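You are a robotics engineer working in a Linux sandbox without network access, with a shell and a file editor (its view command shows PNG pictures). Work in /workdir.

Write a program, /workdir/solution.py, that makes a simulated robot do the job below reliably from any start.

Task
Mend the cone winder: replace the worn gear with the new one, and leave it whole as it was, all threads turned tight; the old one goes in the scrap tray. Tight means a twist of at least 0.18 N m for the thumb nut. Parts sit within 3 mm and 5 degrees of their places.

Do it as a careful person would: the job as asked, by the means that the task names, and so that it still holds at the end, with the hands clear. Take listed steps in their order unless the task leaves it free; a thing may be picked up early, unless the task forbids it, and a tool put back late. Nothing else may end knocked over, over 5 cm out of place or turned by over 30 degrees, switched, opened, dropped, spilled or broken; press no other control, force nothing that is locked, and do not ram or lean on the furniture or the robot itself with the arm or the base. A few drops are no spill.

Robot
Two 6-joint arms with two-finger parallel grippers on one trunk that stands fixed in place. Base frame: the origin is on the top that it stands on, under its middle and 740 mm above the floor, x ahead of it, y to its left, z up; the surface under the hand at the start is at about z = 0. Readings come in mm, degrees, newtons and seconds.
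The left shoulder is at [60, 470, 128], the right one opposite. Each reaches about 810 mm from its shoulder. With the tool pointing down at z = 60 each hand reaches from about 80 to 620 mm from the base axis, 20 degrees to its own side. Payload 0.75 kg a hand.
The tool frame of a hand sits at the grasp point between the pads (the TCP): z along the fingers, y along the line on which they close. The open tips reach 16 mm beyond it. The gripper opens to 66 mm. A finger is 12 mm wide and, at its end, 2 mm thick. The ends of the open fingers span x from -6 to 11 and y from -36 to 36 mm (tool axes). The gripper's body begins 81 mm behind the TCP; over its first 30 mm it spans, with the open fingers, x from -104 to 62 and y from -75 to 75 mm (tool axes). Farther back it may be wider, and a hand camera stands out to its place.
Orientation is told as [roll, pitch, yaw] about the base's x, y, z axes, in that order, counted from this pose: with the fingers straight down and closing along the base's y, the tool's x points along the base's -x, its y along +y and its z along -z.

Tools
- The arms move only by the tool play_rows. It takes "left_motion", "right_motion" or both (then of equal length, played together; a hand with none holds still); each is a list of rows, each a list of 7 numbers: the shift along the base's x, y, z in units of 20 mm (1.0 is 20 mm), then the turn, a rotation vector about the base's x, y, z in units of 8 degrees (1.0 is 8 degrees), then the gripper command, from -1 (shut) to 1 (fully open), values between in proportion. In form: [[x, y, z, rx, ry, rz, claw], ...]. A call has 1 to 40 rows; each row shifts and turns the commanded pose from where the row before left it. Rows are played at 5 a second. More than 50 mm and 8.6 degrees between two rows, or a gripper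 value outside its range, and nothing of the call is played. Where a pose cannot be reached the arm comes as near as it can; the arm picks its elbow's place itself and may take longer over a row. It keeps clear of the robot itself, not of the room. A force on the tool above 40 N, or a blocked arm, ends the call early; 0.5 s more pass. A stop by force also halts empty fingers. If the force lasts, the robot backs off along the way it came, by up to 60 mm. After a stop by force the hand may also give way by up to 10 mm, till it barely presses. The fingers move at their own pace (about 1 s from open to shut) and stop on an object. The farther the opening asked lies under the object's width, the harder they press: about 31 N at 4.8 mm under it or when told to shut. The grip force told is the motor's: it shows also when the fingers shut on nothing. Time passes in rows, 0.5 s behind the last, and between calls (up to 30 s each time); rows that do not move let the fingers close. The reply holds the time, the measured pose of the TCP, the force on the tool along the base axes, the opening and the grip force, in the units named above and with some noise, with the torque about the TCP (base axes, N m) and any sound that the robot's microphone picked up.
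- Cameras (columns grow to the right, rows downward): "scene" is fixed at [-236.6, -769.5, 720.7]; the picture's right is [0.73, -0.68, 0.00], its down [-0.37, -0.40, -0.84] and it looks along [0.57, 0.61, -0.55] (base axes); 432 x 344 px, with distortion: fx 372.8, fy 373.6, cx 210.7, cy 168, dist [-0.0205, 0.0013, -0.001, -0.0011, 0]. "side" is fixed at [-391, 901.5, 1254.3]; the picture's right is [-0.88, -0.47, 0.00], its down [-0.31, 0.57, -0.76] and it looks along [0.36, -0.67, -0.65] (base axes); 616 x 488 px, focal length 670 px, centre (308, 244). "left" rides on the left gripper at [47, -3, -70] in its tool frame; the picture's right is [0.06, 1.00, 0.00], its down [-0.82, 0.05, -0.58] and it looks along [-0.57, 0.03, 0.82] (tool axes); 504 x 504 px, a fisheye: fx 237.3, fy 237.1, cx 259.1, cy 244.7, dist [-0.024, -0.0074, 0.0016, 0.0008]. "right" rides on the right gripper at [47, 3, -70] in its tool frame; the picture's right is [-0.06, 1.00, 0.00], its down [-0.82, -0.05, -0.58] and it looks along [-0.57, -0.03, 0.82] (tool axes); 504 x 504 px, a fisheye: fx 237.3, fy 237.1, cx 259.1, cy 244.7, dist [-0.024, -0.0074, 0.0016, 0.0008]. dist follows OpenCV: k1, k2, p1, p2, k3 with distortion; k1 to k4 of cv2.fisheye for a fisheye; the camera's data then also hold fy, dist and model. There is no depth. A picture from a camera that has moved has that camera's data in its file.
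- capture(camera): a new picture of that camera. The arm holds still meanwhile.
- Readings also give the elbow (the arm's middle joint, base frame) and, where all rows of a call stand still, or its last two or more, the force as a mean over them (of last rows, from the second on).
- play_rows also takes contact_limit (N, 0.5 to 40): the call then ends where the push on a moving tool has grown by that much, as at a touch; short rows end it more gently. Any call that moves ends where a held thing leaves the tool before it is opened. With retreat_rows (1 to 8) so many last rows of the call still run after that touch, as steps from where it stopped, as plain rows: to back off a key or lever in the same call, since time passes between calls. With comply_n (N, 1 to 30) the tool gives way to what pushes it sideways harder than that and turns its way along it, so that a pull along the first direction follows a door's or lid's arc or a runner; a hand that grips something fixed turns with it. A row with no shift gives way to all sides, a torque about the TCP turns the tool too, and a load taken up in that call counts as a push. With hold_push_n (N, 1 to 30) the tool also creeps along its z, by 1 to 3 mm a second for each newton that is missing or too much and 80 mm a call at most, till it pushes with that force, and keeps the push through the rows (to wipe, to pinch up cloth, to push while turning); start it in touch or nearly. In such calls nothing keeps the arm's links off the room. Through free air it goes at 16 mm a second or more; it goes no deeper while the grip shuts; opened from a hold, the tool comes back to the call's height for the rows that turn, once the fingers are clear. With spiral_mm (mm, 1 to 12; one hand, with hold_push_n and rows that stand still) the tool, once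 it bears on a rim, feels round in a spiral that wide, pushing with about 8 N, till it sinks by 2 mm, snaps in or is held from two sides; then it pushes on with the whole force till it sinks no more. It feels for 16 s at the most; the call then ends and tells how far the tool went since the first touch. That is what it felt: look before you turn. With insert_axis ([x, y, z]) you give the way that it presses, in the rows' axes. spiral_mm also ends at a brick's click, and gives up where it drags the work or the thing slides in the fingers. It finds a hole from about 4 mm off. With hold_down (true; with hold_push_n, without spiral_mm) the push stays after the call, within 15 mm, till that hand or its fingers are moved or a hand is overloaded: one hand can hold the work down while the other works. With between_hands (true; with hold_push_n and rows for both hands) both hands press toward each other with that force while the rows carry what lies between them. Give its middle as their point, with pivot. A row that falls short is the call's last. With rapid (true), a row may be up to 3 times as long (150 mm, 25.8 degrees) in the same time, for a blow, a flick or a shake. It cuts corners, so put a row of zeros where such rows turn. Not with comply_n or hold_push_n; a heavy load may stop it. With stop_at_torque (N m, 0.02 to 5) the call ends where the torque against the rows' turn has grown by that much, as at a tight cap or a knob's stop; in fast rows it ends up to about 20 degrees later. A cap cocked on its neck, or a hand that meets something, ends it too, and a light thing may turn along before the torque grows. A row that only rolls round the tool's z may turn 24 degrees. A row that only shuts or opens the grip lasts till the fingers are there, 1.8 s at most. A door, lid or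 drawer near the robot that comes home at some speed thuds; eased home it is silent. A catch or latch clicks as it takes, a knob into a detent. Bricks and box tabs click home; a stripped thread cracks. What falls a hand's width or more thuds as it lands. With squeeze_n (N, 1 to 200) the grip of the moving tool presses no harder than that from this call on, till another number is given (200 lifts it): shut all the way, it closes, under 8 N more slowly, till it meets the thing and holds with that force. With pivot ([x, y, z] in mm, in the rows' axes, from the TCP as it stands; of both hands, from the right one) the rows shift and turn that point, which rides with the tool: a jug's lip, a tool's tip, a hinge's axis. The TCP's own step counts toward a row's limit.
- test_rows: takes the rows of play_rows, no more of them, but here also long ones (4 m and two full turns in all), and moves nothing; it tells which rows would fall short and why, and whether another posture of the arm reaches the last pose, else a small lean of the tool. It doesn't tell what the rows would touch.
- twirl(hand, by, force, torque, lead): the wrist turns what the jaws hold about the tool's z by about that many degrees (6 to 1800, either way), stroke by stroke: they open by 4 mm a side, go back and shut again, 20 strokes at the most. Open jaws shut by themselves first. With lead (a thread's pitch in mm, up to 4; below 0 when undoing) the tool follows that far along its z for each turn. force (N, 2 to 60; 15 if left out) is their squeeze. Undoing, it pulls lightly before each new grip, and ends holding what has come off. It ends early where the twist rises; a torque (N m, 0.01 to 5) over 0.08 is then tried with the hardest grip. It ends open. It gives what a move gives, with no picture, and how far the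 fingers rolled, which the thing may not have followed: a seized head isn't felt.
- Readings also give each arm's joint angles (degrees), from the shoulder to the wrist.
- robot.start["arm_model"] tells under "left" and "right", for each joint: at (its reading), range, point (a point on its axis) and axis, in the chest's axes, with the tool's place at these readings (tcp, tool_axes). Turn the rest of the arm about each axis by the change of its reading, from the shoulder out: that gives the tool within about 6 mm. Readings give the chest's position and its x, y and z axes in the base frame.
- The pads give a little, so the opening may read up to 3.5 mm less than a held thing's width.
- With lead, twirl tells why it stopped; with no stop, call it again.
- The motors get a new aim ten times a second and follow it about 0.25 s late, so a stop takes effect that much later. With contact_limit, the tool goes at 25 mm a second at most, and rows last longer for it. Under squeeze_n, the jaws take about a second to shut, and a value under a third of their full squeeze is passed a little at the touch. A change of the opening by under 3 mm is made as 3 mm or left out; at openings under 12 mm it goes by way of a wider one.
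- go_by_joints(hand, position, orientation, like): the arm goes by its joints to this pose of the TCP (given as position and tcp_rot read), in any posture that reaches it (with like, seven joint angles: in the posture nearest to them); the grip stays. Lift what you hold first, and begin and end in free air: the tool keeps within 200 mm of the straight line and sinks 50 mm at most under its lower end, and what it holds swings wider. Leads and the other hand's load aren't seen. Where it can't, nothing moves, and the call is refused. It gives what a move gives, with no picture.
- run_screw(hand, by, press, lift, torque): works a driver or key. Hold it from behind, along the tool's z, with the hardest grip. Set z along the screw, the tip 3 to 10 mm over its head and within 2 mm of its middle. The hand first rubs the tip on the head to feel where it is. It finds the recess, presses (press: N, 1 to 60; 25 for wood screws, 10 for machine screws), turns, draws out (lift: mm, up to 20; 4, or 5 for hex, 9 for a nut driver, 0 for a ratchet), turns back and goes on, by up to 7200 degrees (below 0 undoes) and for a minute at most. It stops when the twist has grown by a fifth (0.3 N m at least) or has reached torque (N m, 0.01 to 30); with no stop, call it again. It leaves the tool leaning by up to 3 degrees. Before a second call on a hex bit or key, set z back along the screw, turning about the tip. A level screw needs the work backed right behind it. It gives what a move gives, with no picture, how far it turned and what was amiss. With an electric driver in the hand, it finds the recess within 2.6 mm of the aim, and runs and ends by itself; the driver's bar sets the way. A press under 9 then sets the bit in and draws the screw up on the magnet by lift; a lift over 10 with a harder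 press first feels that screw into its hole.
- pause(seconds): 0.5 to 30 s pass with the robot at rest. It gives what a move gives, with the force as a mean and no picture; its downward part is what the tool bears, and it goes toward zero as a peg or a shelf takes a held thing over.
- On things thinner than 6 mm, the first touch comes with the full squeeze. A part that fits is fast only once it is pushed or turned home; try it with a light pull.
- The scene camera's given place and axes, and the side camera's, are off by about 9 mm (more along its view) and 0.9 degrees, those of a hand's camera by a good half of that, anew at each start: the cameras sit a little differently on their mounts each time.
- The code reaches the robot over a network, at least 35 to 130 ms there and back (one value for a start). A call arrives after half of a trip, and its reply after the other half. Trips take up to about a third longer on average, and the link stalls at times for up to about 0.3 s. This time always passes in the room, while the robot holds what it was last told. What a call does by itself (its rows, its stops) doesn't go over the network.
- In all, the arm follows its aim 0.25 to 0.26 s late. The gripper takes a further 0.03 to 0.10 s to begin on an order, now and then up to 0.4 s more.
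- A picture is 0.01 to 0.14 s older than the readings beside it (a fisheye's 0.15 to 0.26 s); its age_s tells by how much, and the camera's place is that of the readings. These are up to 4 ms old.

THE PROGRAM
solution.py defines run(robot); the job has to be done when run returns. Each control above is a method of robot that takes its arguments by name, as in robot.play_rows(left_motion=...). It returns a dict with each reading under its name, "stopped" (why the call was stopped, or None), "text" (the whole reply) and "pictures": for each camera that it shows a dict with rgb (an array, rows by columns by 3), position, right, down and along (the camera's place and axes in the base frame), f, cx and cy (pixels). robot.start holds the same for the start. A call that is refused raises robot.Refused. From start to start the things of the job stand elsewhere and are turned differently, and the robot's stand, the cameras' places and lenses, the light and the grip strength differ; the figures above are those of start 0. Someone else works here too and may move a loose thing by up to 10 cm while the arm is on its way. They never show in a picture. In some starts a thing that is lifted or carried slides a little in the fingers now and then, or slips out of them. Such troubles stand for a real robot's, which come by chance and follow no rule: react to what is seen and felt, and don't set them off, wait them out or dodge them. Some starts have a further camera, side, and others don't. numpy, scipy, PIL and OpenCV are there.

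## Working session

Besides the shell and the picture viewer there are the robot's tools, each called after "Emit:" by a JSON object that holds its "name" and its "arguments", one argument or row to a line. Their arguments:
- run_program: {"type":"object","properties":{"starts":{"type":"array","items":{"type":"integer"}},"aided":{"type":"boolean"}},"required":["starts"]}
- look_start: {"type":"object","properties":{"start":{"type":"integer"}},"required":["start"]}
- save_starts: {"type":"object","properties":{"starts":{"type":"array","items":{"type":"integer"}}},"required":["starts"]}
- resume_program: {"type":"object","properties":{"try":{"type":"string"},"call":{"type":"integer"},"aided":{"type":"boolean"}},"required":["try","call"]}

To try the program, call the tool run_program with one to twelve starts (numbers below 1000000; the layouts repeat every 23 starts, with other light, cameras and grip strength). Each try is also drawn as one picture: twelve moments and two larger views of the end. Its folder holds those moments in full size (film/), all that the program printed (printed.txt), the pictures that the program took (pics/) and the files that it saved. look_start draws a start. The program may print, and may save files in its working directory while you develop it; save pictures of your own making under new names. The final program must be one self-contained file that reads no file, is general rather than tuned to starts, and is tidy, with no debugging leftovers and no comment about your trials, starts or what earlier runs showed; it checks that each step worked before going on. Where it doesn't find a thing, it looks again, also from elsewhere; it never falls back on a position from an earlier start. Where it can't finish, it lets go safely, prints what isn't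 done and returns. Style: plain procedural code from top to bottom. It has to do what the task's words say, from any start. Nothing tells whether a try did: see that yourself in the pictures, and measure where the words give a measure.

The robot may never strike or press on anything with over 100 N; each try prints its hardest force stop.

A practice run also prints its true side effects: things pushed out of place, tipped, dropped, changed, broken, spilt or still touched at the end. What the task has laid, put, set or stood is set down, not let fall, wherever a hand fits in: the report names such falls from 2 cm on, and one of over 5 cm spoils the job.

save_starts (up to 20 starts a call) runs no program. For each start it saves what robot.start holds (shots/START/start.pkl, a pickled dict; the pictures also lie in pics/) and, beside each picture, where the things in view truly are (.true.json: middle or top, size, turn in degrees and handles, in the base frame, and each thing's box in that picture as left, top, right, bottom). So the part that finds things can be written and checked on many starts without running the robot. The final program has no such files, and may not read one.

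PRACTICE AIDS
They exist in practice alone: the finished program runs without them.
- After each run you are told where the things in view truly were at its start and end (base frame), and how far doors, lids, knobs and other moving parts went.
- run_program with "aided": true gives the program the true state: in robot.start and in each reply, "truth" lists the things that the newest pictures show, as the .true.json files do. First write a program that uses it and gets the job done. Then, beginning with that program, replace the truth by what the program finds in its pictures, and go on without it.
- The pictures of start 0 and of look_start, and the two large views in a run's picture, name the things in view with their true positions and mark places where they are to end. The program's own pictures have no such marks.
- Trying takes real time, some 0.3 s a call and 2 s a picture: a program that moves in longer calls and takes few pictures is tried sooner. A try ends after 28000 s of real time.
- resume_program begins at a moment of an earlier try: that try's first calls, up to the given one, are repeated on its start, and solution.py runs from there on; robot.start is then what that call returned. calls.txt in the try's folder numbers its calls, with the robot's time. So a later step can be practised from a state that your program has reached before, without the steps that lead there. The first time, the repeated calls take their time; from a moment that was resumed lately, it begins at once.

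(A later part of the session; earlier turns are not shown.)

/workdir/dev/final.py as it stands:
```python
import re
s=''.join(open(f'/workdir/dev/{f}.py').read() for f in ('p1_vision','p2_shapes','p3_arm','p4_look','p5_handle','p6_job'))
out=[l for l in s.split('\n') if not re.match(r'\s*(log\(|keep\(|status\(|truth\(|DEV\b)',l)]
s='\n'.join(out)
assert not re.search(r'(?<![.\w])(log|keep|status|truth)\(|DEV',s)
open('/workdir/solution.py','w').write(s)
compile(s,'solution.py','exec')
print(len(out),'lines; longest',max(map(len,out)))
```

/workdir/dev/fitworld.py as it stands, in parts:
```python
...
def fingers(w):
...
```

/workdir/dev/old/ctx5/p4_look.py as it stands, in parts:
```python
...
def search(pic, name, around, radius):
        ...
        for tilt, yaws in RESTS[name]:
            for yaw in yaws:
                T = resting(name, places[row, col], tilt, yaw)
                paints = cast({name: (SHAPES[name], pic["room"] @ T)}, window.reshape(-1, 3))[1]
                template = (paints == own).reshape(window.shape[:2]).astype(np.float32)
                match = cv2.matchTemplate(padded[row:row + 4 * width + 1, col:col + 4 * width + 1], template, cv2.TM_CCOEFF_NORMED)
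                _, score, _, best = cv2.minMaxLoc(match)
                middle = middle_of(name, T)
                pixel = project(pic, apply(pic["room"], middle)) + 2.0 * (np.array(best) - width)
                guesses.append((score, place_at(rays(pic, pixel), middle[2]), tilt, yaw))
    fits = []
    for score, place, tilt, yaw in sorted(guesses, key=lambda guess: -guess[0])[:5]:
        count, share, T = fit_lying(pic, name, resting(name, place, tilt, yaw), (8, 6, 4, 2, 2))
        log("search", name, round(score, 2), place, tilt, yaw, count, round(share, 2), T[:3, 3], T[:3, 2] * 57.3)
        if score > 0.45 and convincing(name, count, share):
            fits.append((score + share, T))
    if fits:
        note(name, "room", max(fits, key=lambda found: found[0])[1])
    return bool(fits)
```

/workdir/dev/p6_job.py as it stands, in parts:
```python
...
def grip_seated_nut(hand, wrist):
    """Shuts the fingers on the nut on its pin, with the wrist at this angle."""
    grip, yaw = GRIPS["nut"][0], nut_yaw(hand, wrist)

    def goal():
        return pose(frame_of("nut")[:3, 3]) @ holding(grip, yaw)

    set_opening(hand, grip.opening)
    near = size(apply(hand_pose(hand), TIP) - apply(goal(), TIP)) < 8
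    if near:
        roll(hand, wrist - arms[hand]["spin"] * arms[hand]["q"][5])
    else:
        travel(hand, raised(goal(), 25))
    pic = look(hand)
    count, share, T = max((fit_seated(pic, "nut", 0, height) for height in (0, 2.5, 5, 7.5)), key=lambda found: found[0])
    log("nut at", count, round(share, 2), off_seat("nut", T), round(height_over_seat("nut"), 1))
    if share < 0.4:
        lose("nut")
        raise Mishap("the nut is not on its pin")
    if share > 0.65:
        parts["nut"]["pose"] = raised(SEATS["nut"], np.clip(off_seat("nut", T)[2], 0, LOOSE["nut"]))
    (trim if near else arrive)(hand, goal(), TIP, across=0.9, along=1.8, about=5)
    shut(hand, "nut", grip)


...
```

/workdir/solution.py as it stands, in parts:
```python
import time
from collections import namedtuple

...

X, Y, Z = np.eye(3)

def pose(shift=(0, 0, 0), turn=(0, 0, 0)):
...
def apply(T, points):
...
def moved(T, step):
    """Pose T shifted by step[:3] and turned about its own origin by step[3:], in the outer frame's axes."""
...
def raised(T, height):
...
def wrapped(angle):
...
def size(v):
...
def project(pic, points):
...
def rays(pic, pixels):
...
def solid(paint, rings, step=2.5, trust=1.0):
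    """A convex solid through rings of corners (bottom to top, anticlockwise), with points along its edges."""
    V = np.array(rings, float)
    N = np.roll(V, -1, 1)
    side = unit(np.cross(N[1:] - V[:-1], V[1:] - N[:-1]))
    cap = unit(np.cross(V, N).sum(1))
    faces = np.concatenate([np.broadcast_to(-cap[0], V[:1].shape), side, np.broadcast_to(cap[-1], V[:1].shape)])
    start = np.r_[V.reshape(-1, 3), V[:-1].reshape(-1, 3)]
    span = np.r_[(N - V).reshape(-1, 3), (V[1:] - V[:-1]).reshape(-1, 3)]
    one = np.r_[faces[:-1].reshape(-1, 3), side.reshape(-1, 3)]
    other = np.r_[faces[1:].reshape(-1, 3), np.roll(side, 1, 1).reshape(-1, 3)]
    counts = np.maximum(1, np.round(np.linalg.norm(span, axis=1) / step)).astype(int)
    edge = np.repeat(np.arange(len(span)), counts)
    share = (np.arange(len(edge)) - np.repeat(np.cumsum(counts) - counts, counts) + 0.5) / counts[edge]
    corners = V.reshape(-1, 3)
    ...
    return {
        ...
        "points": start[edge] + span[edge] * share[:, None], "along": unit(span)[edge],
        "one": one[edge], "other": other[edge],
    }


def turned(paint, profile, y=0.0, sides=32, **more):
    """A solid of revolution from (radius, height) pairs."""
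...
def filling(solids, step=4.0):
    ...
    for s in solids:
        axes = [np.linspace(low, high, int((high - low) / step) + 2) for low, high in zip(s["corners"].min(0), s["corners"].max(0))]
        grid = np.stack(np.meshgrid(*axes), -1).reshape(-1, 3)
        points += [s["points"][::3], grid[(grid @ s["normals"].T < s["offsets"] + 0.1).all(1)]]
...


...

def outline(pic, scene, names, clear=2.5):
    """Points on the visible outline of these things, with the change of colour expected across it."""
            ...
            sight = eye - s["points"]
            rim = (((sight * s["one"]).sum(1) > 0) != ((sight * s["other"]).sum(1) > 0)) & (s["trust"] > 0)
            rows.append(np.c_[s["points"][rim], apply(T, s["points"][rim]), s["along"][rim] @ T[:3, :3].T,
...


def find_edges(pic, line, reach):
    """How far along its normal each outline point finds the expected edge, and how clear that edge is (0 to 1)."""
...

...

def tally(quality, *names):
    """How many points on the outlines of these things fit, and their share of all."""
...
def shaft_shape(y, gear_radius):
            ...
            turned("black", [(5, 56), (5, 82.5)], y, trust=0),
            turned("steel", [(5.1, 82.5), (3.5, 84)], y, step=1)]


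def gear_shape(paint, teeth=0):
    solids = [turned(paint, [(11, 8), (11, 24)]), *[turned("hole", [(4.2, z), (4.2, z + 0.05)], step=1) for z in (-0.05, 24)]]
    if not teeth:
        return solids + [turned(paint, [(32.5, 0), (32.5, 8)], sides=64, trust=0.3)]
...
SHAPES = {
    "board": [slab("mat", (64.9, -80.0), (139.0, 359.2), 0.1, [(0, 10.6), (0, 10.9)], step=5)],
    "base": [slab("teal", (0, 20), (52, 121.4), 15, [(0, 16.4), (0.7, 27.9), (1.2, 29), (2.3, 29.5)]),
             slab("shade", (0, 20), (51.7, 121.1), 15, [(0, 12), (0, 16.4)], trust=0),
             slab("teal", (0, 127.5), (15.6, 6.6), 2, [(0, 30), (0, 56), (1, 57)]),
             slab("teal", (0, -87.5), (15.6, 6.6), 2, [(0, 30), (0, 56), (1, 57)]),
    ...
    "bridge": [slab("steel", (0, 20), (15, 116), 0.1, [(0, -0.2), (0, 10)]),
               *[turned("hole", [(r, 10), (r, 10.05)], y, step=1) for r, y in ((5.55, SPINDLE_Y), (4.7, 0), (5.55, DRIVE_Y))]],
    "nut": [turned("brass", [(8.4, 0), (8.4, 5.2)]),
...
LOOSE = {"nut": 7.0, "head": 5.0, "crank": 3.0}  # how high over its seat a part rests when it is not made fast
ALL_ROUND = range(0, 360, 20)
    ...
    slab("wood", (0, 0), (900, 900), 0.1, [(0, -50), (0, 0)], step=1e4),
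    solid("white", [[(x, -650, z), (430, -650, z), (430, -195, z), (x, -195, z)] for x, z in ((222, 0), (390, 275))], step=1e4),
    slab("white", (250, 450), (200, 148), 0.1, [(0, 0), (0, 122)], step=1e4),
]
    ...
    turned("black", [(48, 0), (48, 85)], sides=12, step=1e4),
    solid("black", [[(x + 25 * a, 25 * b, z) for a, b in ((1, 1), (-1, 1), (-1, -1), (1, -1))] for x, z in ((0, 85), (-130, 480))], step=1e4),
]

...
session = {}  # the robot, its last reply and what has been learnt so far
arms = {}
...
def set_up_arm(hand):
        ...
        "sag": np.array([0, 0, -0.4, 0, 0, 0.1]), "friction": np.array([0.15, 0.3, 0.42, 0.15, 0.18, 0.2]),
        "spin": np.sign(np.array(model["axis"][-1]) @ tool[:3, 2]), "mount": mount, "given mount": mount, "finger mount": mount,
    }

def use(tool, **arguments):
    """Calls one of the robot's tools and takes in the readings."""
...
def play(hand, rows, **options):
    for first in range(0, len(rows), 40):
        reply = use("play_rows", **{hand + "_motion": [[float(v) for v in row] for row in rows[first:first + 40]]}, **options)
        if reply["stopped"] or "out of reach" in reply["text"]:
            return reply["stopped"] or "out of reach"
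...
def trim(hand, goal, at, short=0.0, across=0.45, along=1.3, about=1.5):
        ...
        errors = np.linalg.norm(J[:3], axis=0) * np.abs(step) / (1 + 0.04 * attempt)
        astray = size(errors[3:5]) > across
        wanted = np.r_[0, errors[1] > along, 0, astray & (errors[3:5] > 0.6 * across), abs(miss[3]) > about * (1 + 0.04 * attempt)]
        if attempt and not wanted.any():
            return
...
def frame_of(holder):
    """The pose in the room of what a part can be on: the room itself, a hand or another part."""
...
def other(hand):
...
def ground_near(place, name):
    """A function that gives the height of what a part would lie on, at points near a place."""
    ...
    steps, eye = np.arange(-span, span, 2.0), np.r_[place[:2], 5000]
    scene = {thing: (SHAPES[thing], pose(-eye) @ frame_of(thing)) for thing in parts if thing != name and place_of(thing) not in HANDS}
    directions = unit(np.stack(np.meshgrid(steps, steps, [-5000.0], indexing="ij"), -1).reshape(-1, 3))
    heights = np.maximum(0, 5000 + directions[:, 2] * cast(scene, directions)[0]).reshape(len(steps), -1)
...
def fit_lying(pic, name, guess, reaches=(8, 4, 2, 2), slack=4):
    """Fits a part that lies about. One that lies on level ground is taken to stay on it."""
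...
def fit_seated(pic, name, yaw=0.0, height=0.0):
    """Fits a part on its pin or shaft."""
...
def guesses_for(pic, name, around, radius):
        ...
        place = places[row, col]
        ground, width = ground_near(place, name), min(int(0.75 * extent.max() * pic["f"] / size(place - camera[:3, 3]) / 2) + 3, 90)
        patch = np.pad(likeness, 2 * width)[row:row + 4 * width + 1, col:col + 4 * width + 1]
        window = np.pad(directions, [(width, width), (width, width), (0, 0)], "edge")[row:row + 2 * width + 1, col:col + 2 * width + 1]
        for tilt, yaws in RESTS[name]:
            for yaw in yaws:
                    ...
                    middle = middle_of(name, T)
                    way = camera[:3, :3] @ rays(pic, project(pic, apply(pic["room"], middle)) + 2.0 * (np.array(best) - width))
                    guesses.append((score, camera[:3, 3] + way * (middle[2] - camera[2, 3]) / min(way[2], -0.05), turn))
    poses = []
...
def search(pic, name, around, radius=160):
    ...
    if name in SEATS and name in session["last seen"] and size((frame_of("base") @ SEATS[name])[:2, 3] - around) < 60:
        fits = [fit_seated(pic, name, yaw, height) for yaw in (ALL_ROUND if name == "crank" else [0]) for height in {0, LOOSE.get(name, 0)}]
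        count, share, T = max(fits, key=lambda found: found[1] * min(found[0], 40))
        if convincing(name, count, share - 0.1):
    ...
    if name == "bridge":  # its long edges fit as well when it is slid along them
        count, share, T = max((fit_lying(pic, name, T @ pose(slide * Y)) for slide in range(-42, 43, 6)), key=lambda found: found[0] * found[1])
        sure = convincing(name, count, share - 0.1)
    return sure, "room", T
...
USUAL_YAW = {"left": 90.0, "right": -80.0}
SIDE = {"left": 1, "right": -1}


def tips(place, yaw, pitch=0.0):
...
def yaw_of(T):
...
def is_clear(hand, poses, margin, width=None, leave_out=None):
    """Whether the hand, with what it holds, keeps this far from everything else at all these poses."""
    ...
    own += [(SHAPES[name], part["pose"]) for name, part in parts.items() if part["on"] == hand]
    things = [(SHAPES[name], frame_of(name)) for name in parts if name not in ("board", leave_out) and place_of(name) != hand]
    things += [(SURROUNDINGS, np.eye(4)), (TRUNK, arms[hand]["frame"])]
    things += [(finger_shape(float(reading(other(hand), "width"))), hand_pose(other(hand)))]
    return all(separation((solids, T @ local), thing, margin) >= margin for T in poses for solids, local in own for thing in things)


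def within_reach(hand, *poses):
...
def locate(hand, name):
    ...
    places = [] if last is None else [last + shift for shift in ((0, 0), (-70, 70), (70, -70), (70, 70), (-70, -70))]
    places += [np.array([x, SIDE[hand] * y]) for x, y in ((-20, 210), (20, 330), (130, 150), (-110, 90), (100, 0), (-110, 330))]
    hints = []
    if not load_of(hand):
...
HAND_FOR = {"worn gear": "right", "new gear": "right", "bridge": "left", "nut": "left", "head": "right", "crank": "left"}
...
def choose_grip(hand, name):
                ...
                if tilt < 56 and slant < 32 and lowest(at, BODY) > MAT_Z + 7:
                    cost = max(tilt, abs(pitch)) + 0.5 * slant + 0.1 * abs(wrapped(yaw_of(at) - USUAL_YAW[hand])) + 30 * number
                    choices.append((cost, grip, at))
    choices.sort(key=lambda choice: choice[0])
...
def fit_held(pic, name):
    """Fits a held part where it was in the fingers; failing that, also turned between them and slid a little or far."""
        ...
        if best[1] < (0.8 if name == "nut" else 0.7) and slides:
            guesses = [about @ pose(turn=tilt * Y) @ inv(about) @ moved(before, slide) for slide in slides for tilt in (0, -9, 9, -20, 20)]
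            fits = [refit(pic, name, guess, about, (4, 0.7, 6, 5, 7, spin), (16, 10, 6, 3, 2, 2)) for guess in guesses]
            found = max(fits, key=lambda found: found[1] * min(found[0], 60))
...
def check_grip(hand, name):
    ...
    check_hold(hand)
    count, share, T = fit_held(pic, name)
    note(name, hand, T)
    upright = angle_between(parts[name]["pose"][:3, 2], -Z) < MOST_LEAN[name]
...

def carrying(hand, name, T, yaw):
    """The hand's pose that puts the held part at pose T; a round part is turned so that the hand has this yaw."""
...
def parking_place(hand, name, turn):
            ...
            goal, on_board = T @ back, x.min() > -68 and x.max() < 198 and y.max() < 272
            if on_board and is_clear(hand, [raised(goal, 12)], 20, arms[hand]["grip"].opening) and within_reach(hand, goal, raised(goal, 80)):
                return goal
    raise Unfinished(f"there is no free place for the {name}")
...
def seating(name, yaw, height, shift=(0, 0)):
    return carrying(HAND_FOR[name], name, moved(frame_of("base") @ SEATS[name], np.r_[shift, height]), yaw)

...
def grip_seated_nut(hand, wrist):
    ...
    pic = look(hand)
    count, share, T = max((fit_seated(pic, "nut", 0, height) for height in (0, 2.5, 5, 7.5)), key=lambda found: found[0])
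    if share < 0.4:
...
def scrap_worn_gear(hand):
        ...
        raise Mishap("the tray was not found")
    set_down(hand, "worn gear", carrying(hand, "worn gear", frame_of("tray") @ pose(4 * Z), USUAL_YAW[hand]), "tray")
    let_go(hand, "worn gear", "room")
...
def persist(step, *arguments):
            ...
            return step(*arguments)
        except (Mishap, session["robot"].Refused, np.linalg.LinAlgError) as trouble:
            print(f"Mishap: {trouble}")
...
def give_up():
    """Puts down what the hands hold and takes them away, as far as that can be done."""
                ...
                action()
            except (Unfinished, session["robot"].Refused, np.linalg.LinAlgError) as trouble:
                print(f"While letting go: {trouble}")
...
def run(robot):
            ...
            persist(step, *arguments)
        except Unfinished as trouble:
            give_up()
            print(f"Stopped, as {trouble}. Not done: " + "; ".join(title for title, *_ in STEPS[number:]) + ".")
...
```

```bash
cd /workdir; python3 - <<'E'
import re
def edit(f,*pairs):
    p=f'dev/{f}.py'; s=open(p).read()
    for a,b in pairs:
        assert a in s,(f,a); s=s.replace(a,b)
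    open(p,'w').write(s)
def within(f,start,end,fn):
    p=f'dev/{f}.py'; s=open(p).read(); a=s.index(start); b=s.index(end,a)
    open(p,'w').write(s[:a]+fn(s[a:b])+s[b:])
edit('p1_vision',
 ('import time\n','''"""Mends the cone winder: takes off its head, crank, thumb nut and bridge, puts the worn gear in the scrap tray, fits
the new gear and builds the winder up again.

The arms' readings are off, so outlines of the known shapes are fitted to the hand cameras' pictures. That tells where
the hands truly are, where the parts lie and how they sit in the fingers. The steps are listed at the end of the file.
"""
import time
'''),
 ('X, Y, Z = np.eye(3)','Y, Z = np.eye(3)[1:]'),
 ('    other = np.r_[faces[1:]','    two = np.r_[faces[1:]'),('"other": other[edge]','"two": two[edge]'),('s["other"]','s["two"]'),
 ('''        axes = [np.linspace(low, high, int((high - low) / step) + 2) for low, high in zip(s["corners"].min(0), s["corners"].max(0))]
''','''        ends = zip(s["corners"].min(0), s["corners"].max(0))
        axes = [np.linspace(low, high, int((high - low) / step) + 2) for low, high in ends]
'''))
within('p1_vision','def outline','def find_edges',lambda t:re.sub(r'\bsight\b','to_eye',t))
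within('p1_vision','def find_edges','def tally',lambda t:re.sub(r'\bline\b','edge',t))
edit('p2_shapes',
 ('''    solids = [turned(paint, [(11, 8), (11, 24)]), *[turned("hole", [(4.2, z), (4.2, z + 0.05)], step=1) for z in (-0.05, 24)]]
''','''    solids = [turned(paint, [(11, 8), (11, 24)])]
    solids += [turned("hole", [(4.2, z), (4.2, z + 0.05)], step=1) for z in (-0.05, 24)]
'''),
 ('''y, step=1) for r, y in ((5.55''','''y, step=1)
                 for r, y in ((5.55'''),
 ('''(x, -195, z)] for x, z in ((222, 0), (390, 275))], step=1e4),''','''(x, -195, z)]
                    for x, z in ((222, 0), (390, 275))], step=1e4),'''),
 ('''(1, -1))] for x, z in ((0, 85)''','''(1, -1))]
                    for x, z in ((0, 85)'''))
edit('p3_arm',
 ('''tool[:3, 2]), "mount": mount,''','''tool[:3, 2]),
        "mount": mount,'''),
 ('''        reply = use("play_rows", **{hand + "_motion": [[float(v) for v in row] for row in rows[first:first + 40]]}, **options)
''','''        reply = use("play_rows", **{hand + "_motion": np.array(rows[first:first + 40], float).tolist()}, **options)
'''),
 ('''        astray = size(errors[3:5]) > across
        wanted = np.r_[0, errors[1] > along, 0, astray & (errors[3:5] > 0.6 * across), abs(miss[3]) > about * (1 + 0.04 * attempt)]
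''','''        astray, askew = size(errors[3:5]) > across, abs(miss[3]) / (1 + 0.04 * attempt) > about
        wanted = np.r_[0, errors[1] > along, 0, astray & (errors[3:5] > 0.6 * across), askew]
'''))
edit('p4_look',
 ('''    scene = {thing: (SHAPES[thing], pose(-eye) @ frame_of(thing)) for thing in parts if thing != name''','''    scene = {thing: (SHAPES[thing], pose(-eye) @ frame_of(thing))
             for thing in parts if thing != name'''),
 ('''        ground, width = ground_near(place, name), min(''','''        ground = ground_near(place, name)
        width = min('''),
 ('''        window = np.pad(directions, [(width, width), (width, width), (0, 0)], "edge")[row''','''        window = np.pad(directions, [(width, width), (width, width), (0, 0)], "edge")
        window = window[row'''),
 ('''                    way = camera[:3, :3] @ rays(pic, project(pic, apply(pic["room"], middle)) + 2.0 * (np.array(best) - width))
''','''                    pixel = project(pic, apply(pic["room"], middle)) + 2.0 * (np.array(best) - width)
                    way = camera[:3, :3] @ rays(pic, pixel)
'''),
 ('''        fits = [fit_seated(pic, name, yaw, height) for yaw in (ALL_ROUND if name == "crank" else [0]) for height in {0, LOOSE.get(name, 0)}]
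''','''        yaws, heights = ALL_ROUND if name == "crank" else [0], {0, LOOSE.get(name, 0)}
        fits = [fit_seated(pic, name, yaw, height) for yaw in yaws for height in heights]
'''),
 ('''        count, share, T = max((fit_lying(pic, name, T @ pose(slide * Y)) for slide in range(-42, 43, 6)), key=lambda found: found[0] * found[1])
''','''        fits = [fit_lying(pic, name, T @ pose(slide * Y)) for slide in range(-42, 43, 6)]
        count, share, T = max(fits, key=lambda found: found[0] * found[1])
'''))
edit('p5_handle',
 ('''    things = [(SHAPES[name], frame_of(name)) for name in parts if name''','''    things = [(SHAPES[name], frame_of(name))
              for name in parts if name'''),
 (''' >= margin for T in poses for solids''',''' >= margin
               for T in poses for solids'''),
 ('''    places += [np.array([x, SIDE[hand] * y]) for x, y in ((-20, 210), (20, 330), (130, 150), (-110, 90), (100, 0), (-110, 330))]
''','''    places += [np.array([x, SIDE[hand] * y]) for x, y in LOOKOUTS]
'''),
 ('''SIDE = {"left": 1, "right": -1}
''','''SIDE = {"left": 1, "right": -1}
LOOKOUTS = [(-20, 210), (20, 330), (130, 150), (-110, 90), (100, 0), (-110, 330)]  # views that cover a hand's side
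'''),
 ('''                    cost = max(tilt, abs(pitch)) + 0.5 * slant + 0.1 * abs(wrapped(yaw_of(at) - USUAL_YAW[hand])) + 30 * number
                    choices.append((cost, grip, at))''','''                    cost = max(tilt, abs(pitch)) + 0.5 * slant + 0.1 * abs(wrapped(yaw_of(at) - USUAL_YAW[hand]))
                    choices.append((cost + 30 * number, grip, at))'''),
 ('''moved(before, slide) for slide in slides for tilt''','''moved(before, slide)
                       for slide in slides for tilt'''),
 ('''            if on_board and is_clear(hand, [raised(goal, 12)], 20, arms[hand]["grip"].opening) and within_reach(hand, goal, raised(goal, 80)):
''','''            free = on_board and is_clear(hand, [raised(goal, 12)], 20, arms[hand]["grip"].opening)
            if free and within_reach(hand, goal, raised(goal, 80)):
'''),
 ('def carrying(hand, name, T, yaw):','def carrying(name, T, yaw):'),('carrying(HAND_FOR[name], name,','carrying(name,'),
 ('''    count, share, T = fit_held(pic, name)
    log("grip", name, count,''','''    _, share, T = fit_held(pic, name)
    log("grip", name, _,'''))
edit('p6_job',('carrying(hand, "worn gear",','carrying("worn gear",'),
 ('''    count, share, T = max((fit_seated(pic, "nut"''','''    _, share, T = max((fit_seated(pic, "nut"'''),('log("nut at", count,','log("nut at", _,'),
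 ('''        except (Mishap, session["robot"].Refused, np.linalg.LinAlgError) as trouble:''','''        except (Mishap, session["robot"].Refused, ValueError, cv2.error) as trouble:'''),
 ('''            except (Unfinished, session["robot"].Refused, np.linalg.LinAlgError) as trouble:''','''            except Exception as trouble:'''),
 ('''        except Unfinished as trouble:
            give_up()''','''        except Exception as trouble:
            give_up()'''))
E
python3 dev/final.py; awk 'length>126' solution.py | wc -l; grep -n "#" solution.py | cut -c1-170
```

```text
1903 lines; longest 126
0
14:# ---------------------------------------------------------------- poses (4 x 4, mm and degrees)
74:# ---------------------------------------------------------------- the fisheye cameras
117:# ---------------------------------------------------------------- shapes: every thing is a list of convex solids
208:# ---------------------------------------------------------------- fitting shapes to the edges in a picture
260:    if reach <= 3:  # brass mirrors what is around it, so any edge that is this near will do
324:# ---------------------------------------------------------------- the winder, its parts and the fingers
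325:# The room's frame has its origin on the table under the winder's middle pin as it stands at first; y runs along the
326:# row of gears towards the crank, z is up. A part's own frame has its origin on its axis, in its underside.
389:ENTRIES = {"worn gear": 46, "new gear": 46, "bridge": 21, "nut": 11, "head": 15, "crank": 15}  # the pin's end over each seat
390:LOOSE = {"nut": 7.0, "head": 5.0, "crank": 3.0}  # how high over its seat a part rests when it is not made fast
393:RESTS = {  # the tilts at which a part can lie, the upright one first, each with the turns that look different
400:SURROUNDINGS = [  # the table, and the room to be left for the leaflet and the other things beyond the board
406:TRUNK = [  # the robot's own foot and its pole, which leans back, in the base frame
431:# ---------------------------------------------------------------- the arms
436:POSTURES = np.array([[-90, -90, 22, -80, 10, -180], [180, 120, 170, 80, 170, 180]])  # the joint angles that are used
438:STIFFNESS = np.array([2.6, 5.0, 6.0, 0.9, 1.4, 0.4])  # N m for each degree more
440:session = {}  # the robot, its last reply and what has been learnt so far
442:parts = {}  # for each thing whose place is known: what it is on, and its pose on that
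740:# ---------------------------------------------------------------- seeing where the hands and the parts are
787:    time.sleep(0.4)  # a picture is older than the readings beside it, so the arm has to stand for a moment
859:# What a picture tells: whether it could be placed at all, how many points of the winder's outline fit and their share
860:# of all, the camera's pose in the room, the winder's x, y and yaw, and the covariance of these.
984:# ---------------------------------------------------------------- finding the loose parts
1165:    if name == "bridge":  # its long edges fit as well when it is slid along them
1172:# ---------------------------------------------------------------- moving among the things
1174:TIP = np.array([3.6, 0, 16.0])  # the middle of the fingertips in the tool's frame
1176:SHOVED = 1.5  # by how many mm the winder may have slid on the board when it was touched
1179:LOOKOUTS = [(-20, 210), (20, 330), (130, 150), (-110, 90), (100, 0), (-110, 330)]  # views that cover a hand's side
1231:                if arms[hand]["rows"] > 400:  # the commanded pose strays a little with every row, and more at a stop
1312:# ---------------------------------------------------------------- taking and putting the parts
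1314:# A grip: the point between the pads in the part's frame, how far the fingertips go past it, the opening before and
1315:# while it is held, the yaws of the hand (None for any) and the least and the most that it may lean from the part's axis.
1318:GRIPS = {  # the first grip is the one for fitting the part, a second serves to stand it up
1325:MOST_LEAN = {"worn gear": 30, "new gear": 14, "bridge": 14, "nut": 4, "head": 20, "crank": 24}  # in the fingers, for fitting
1404:    spin = 4 if name == "crank" else 0.7  # the fingers do not square up a round hub
1599:# ---------------------------------------------------------------- the steps of the job
1654:STROKE = 330  # degrees by which the wrist turns the nut at a time
1655:PITCH = 1.25  # mm by which it moves along its thread in a full turn
1834:# ---------------------------------------------------------------- the job
```

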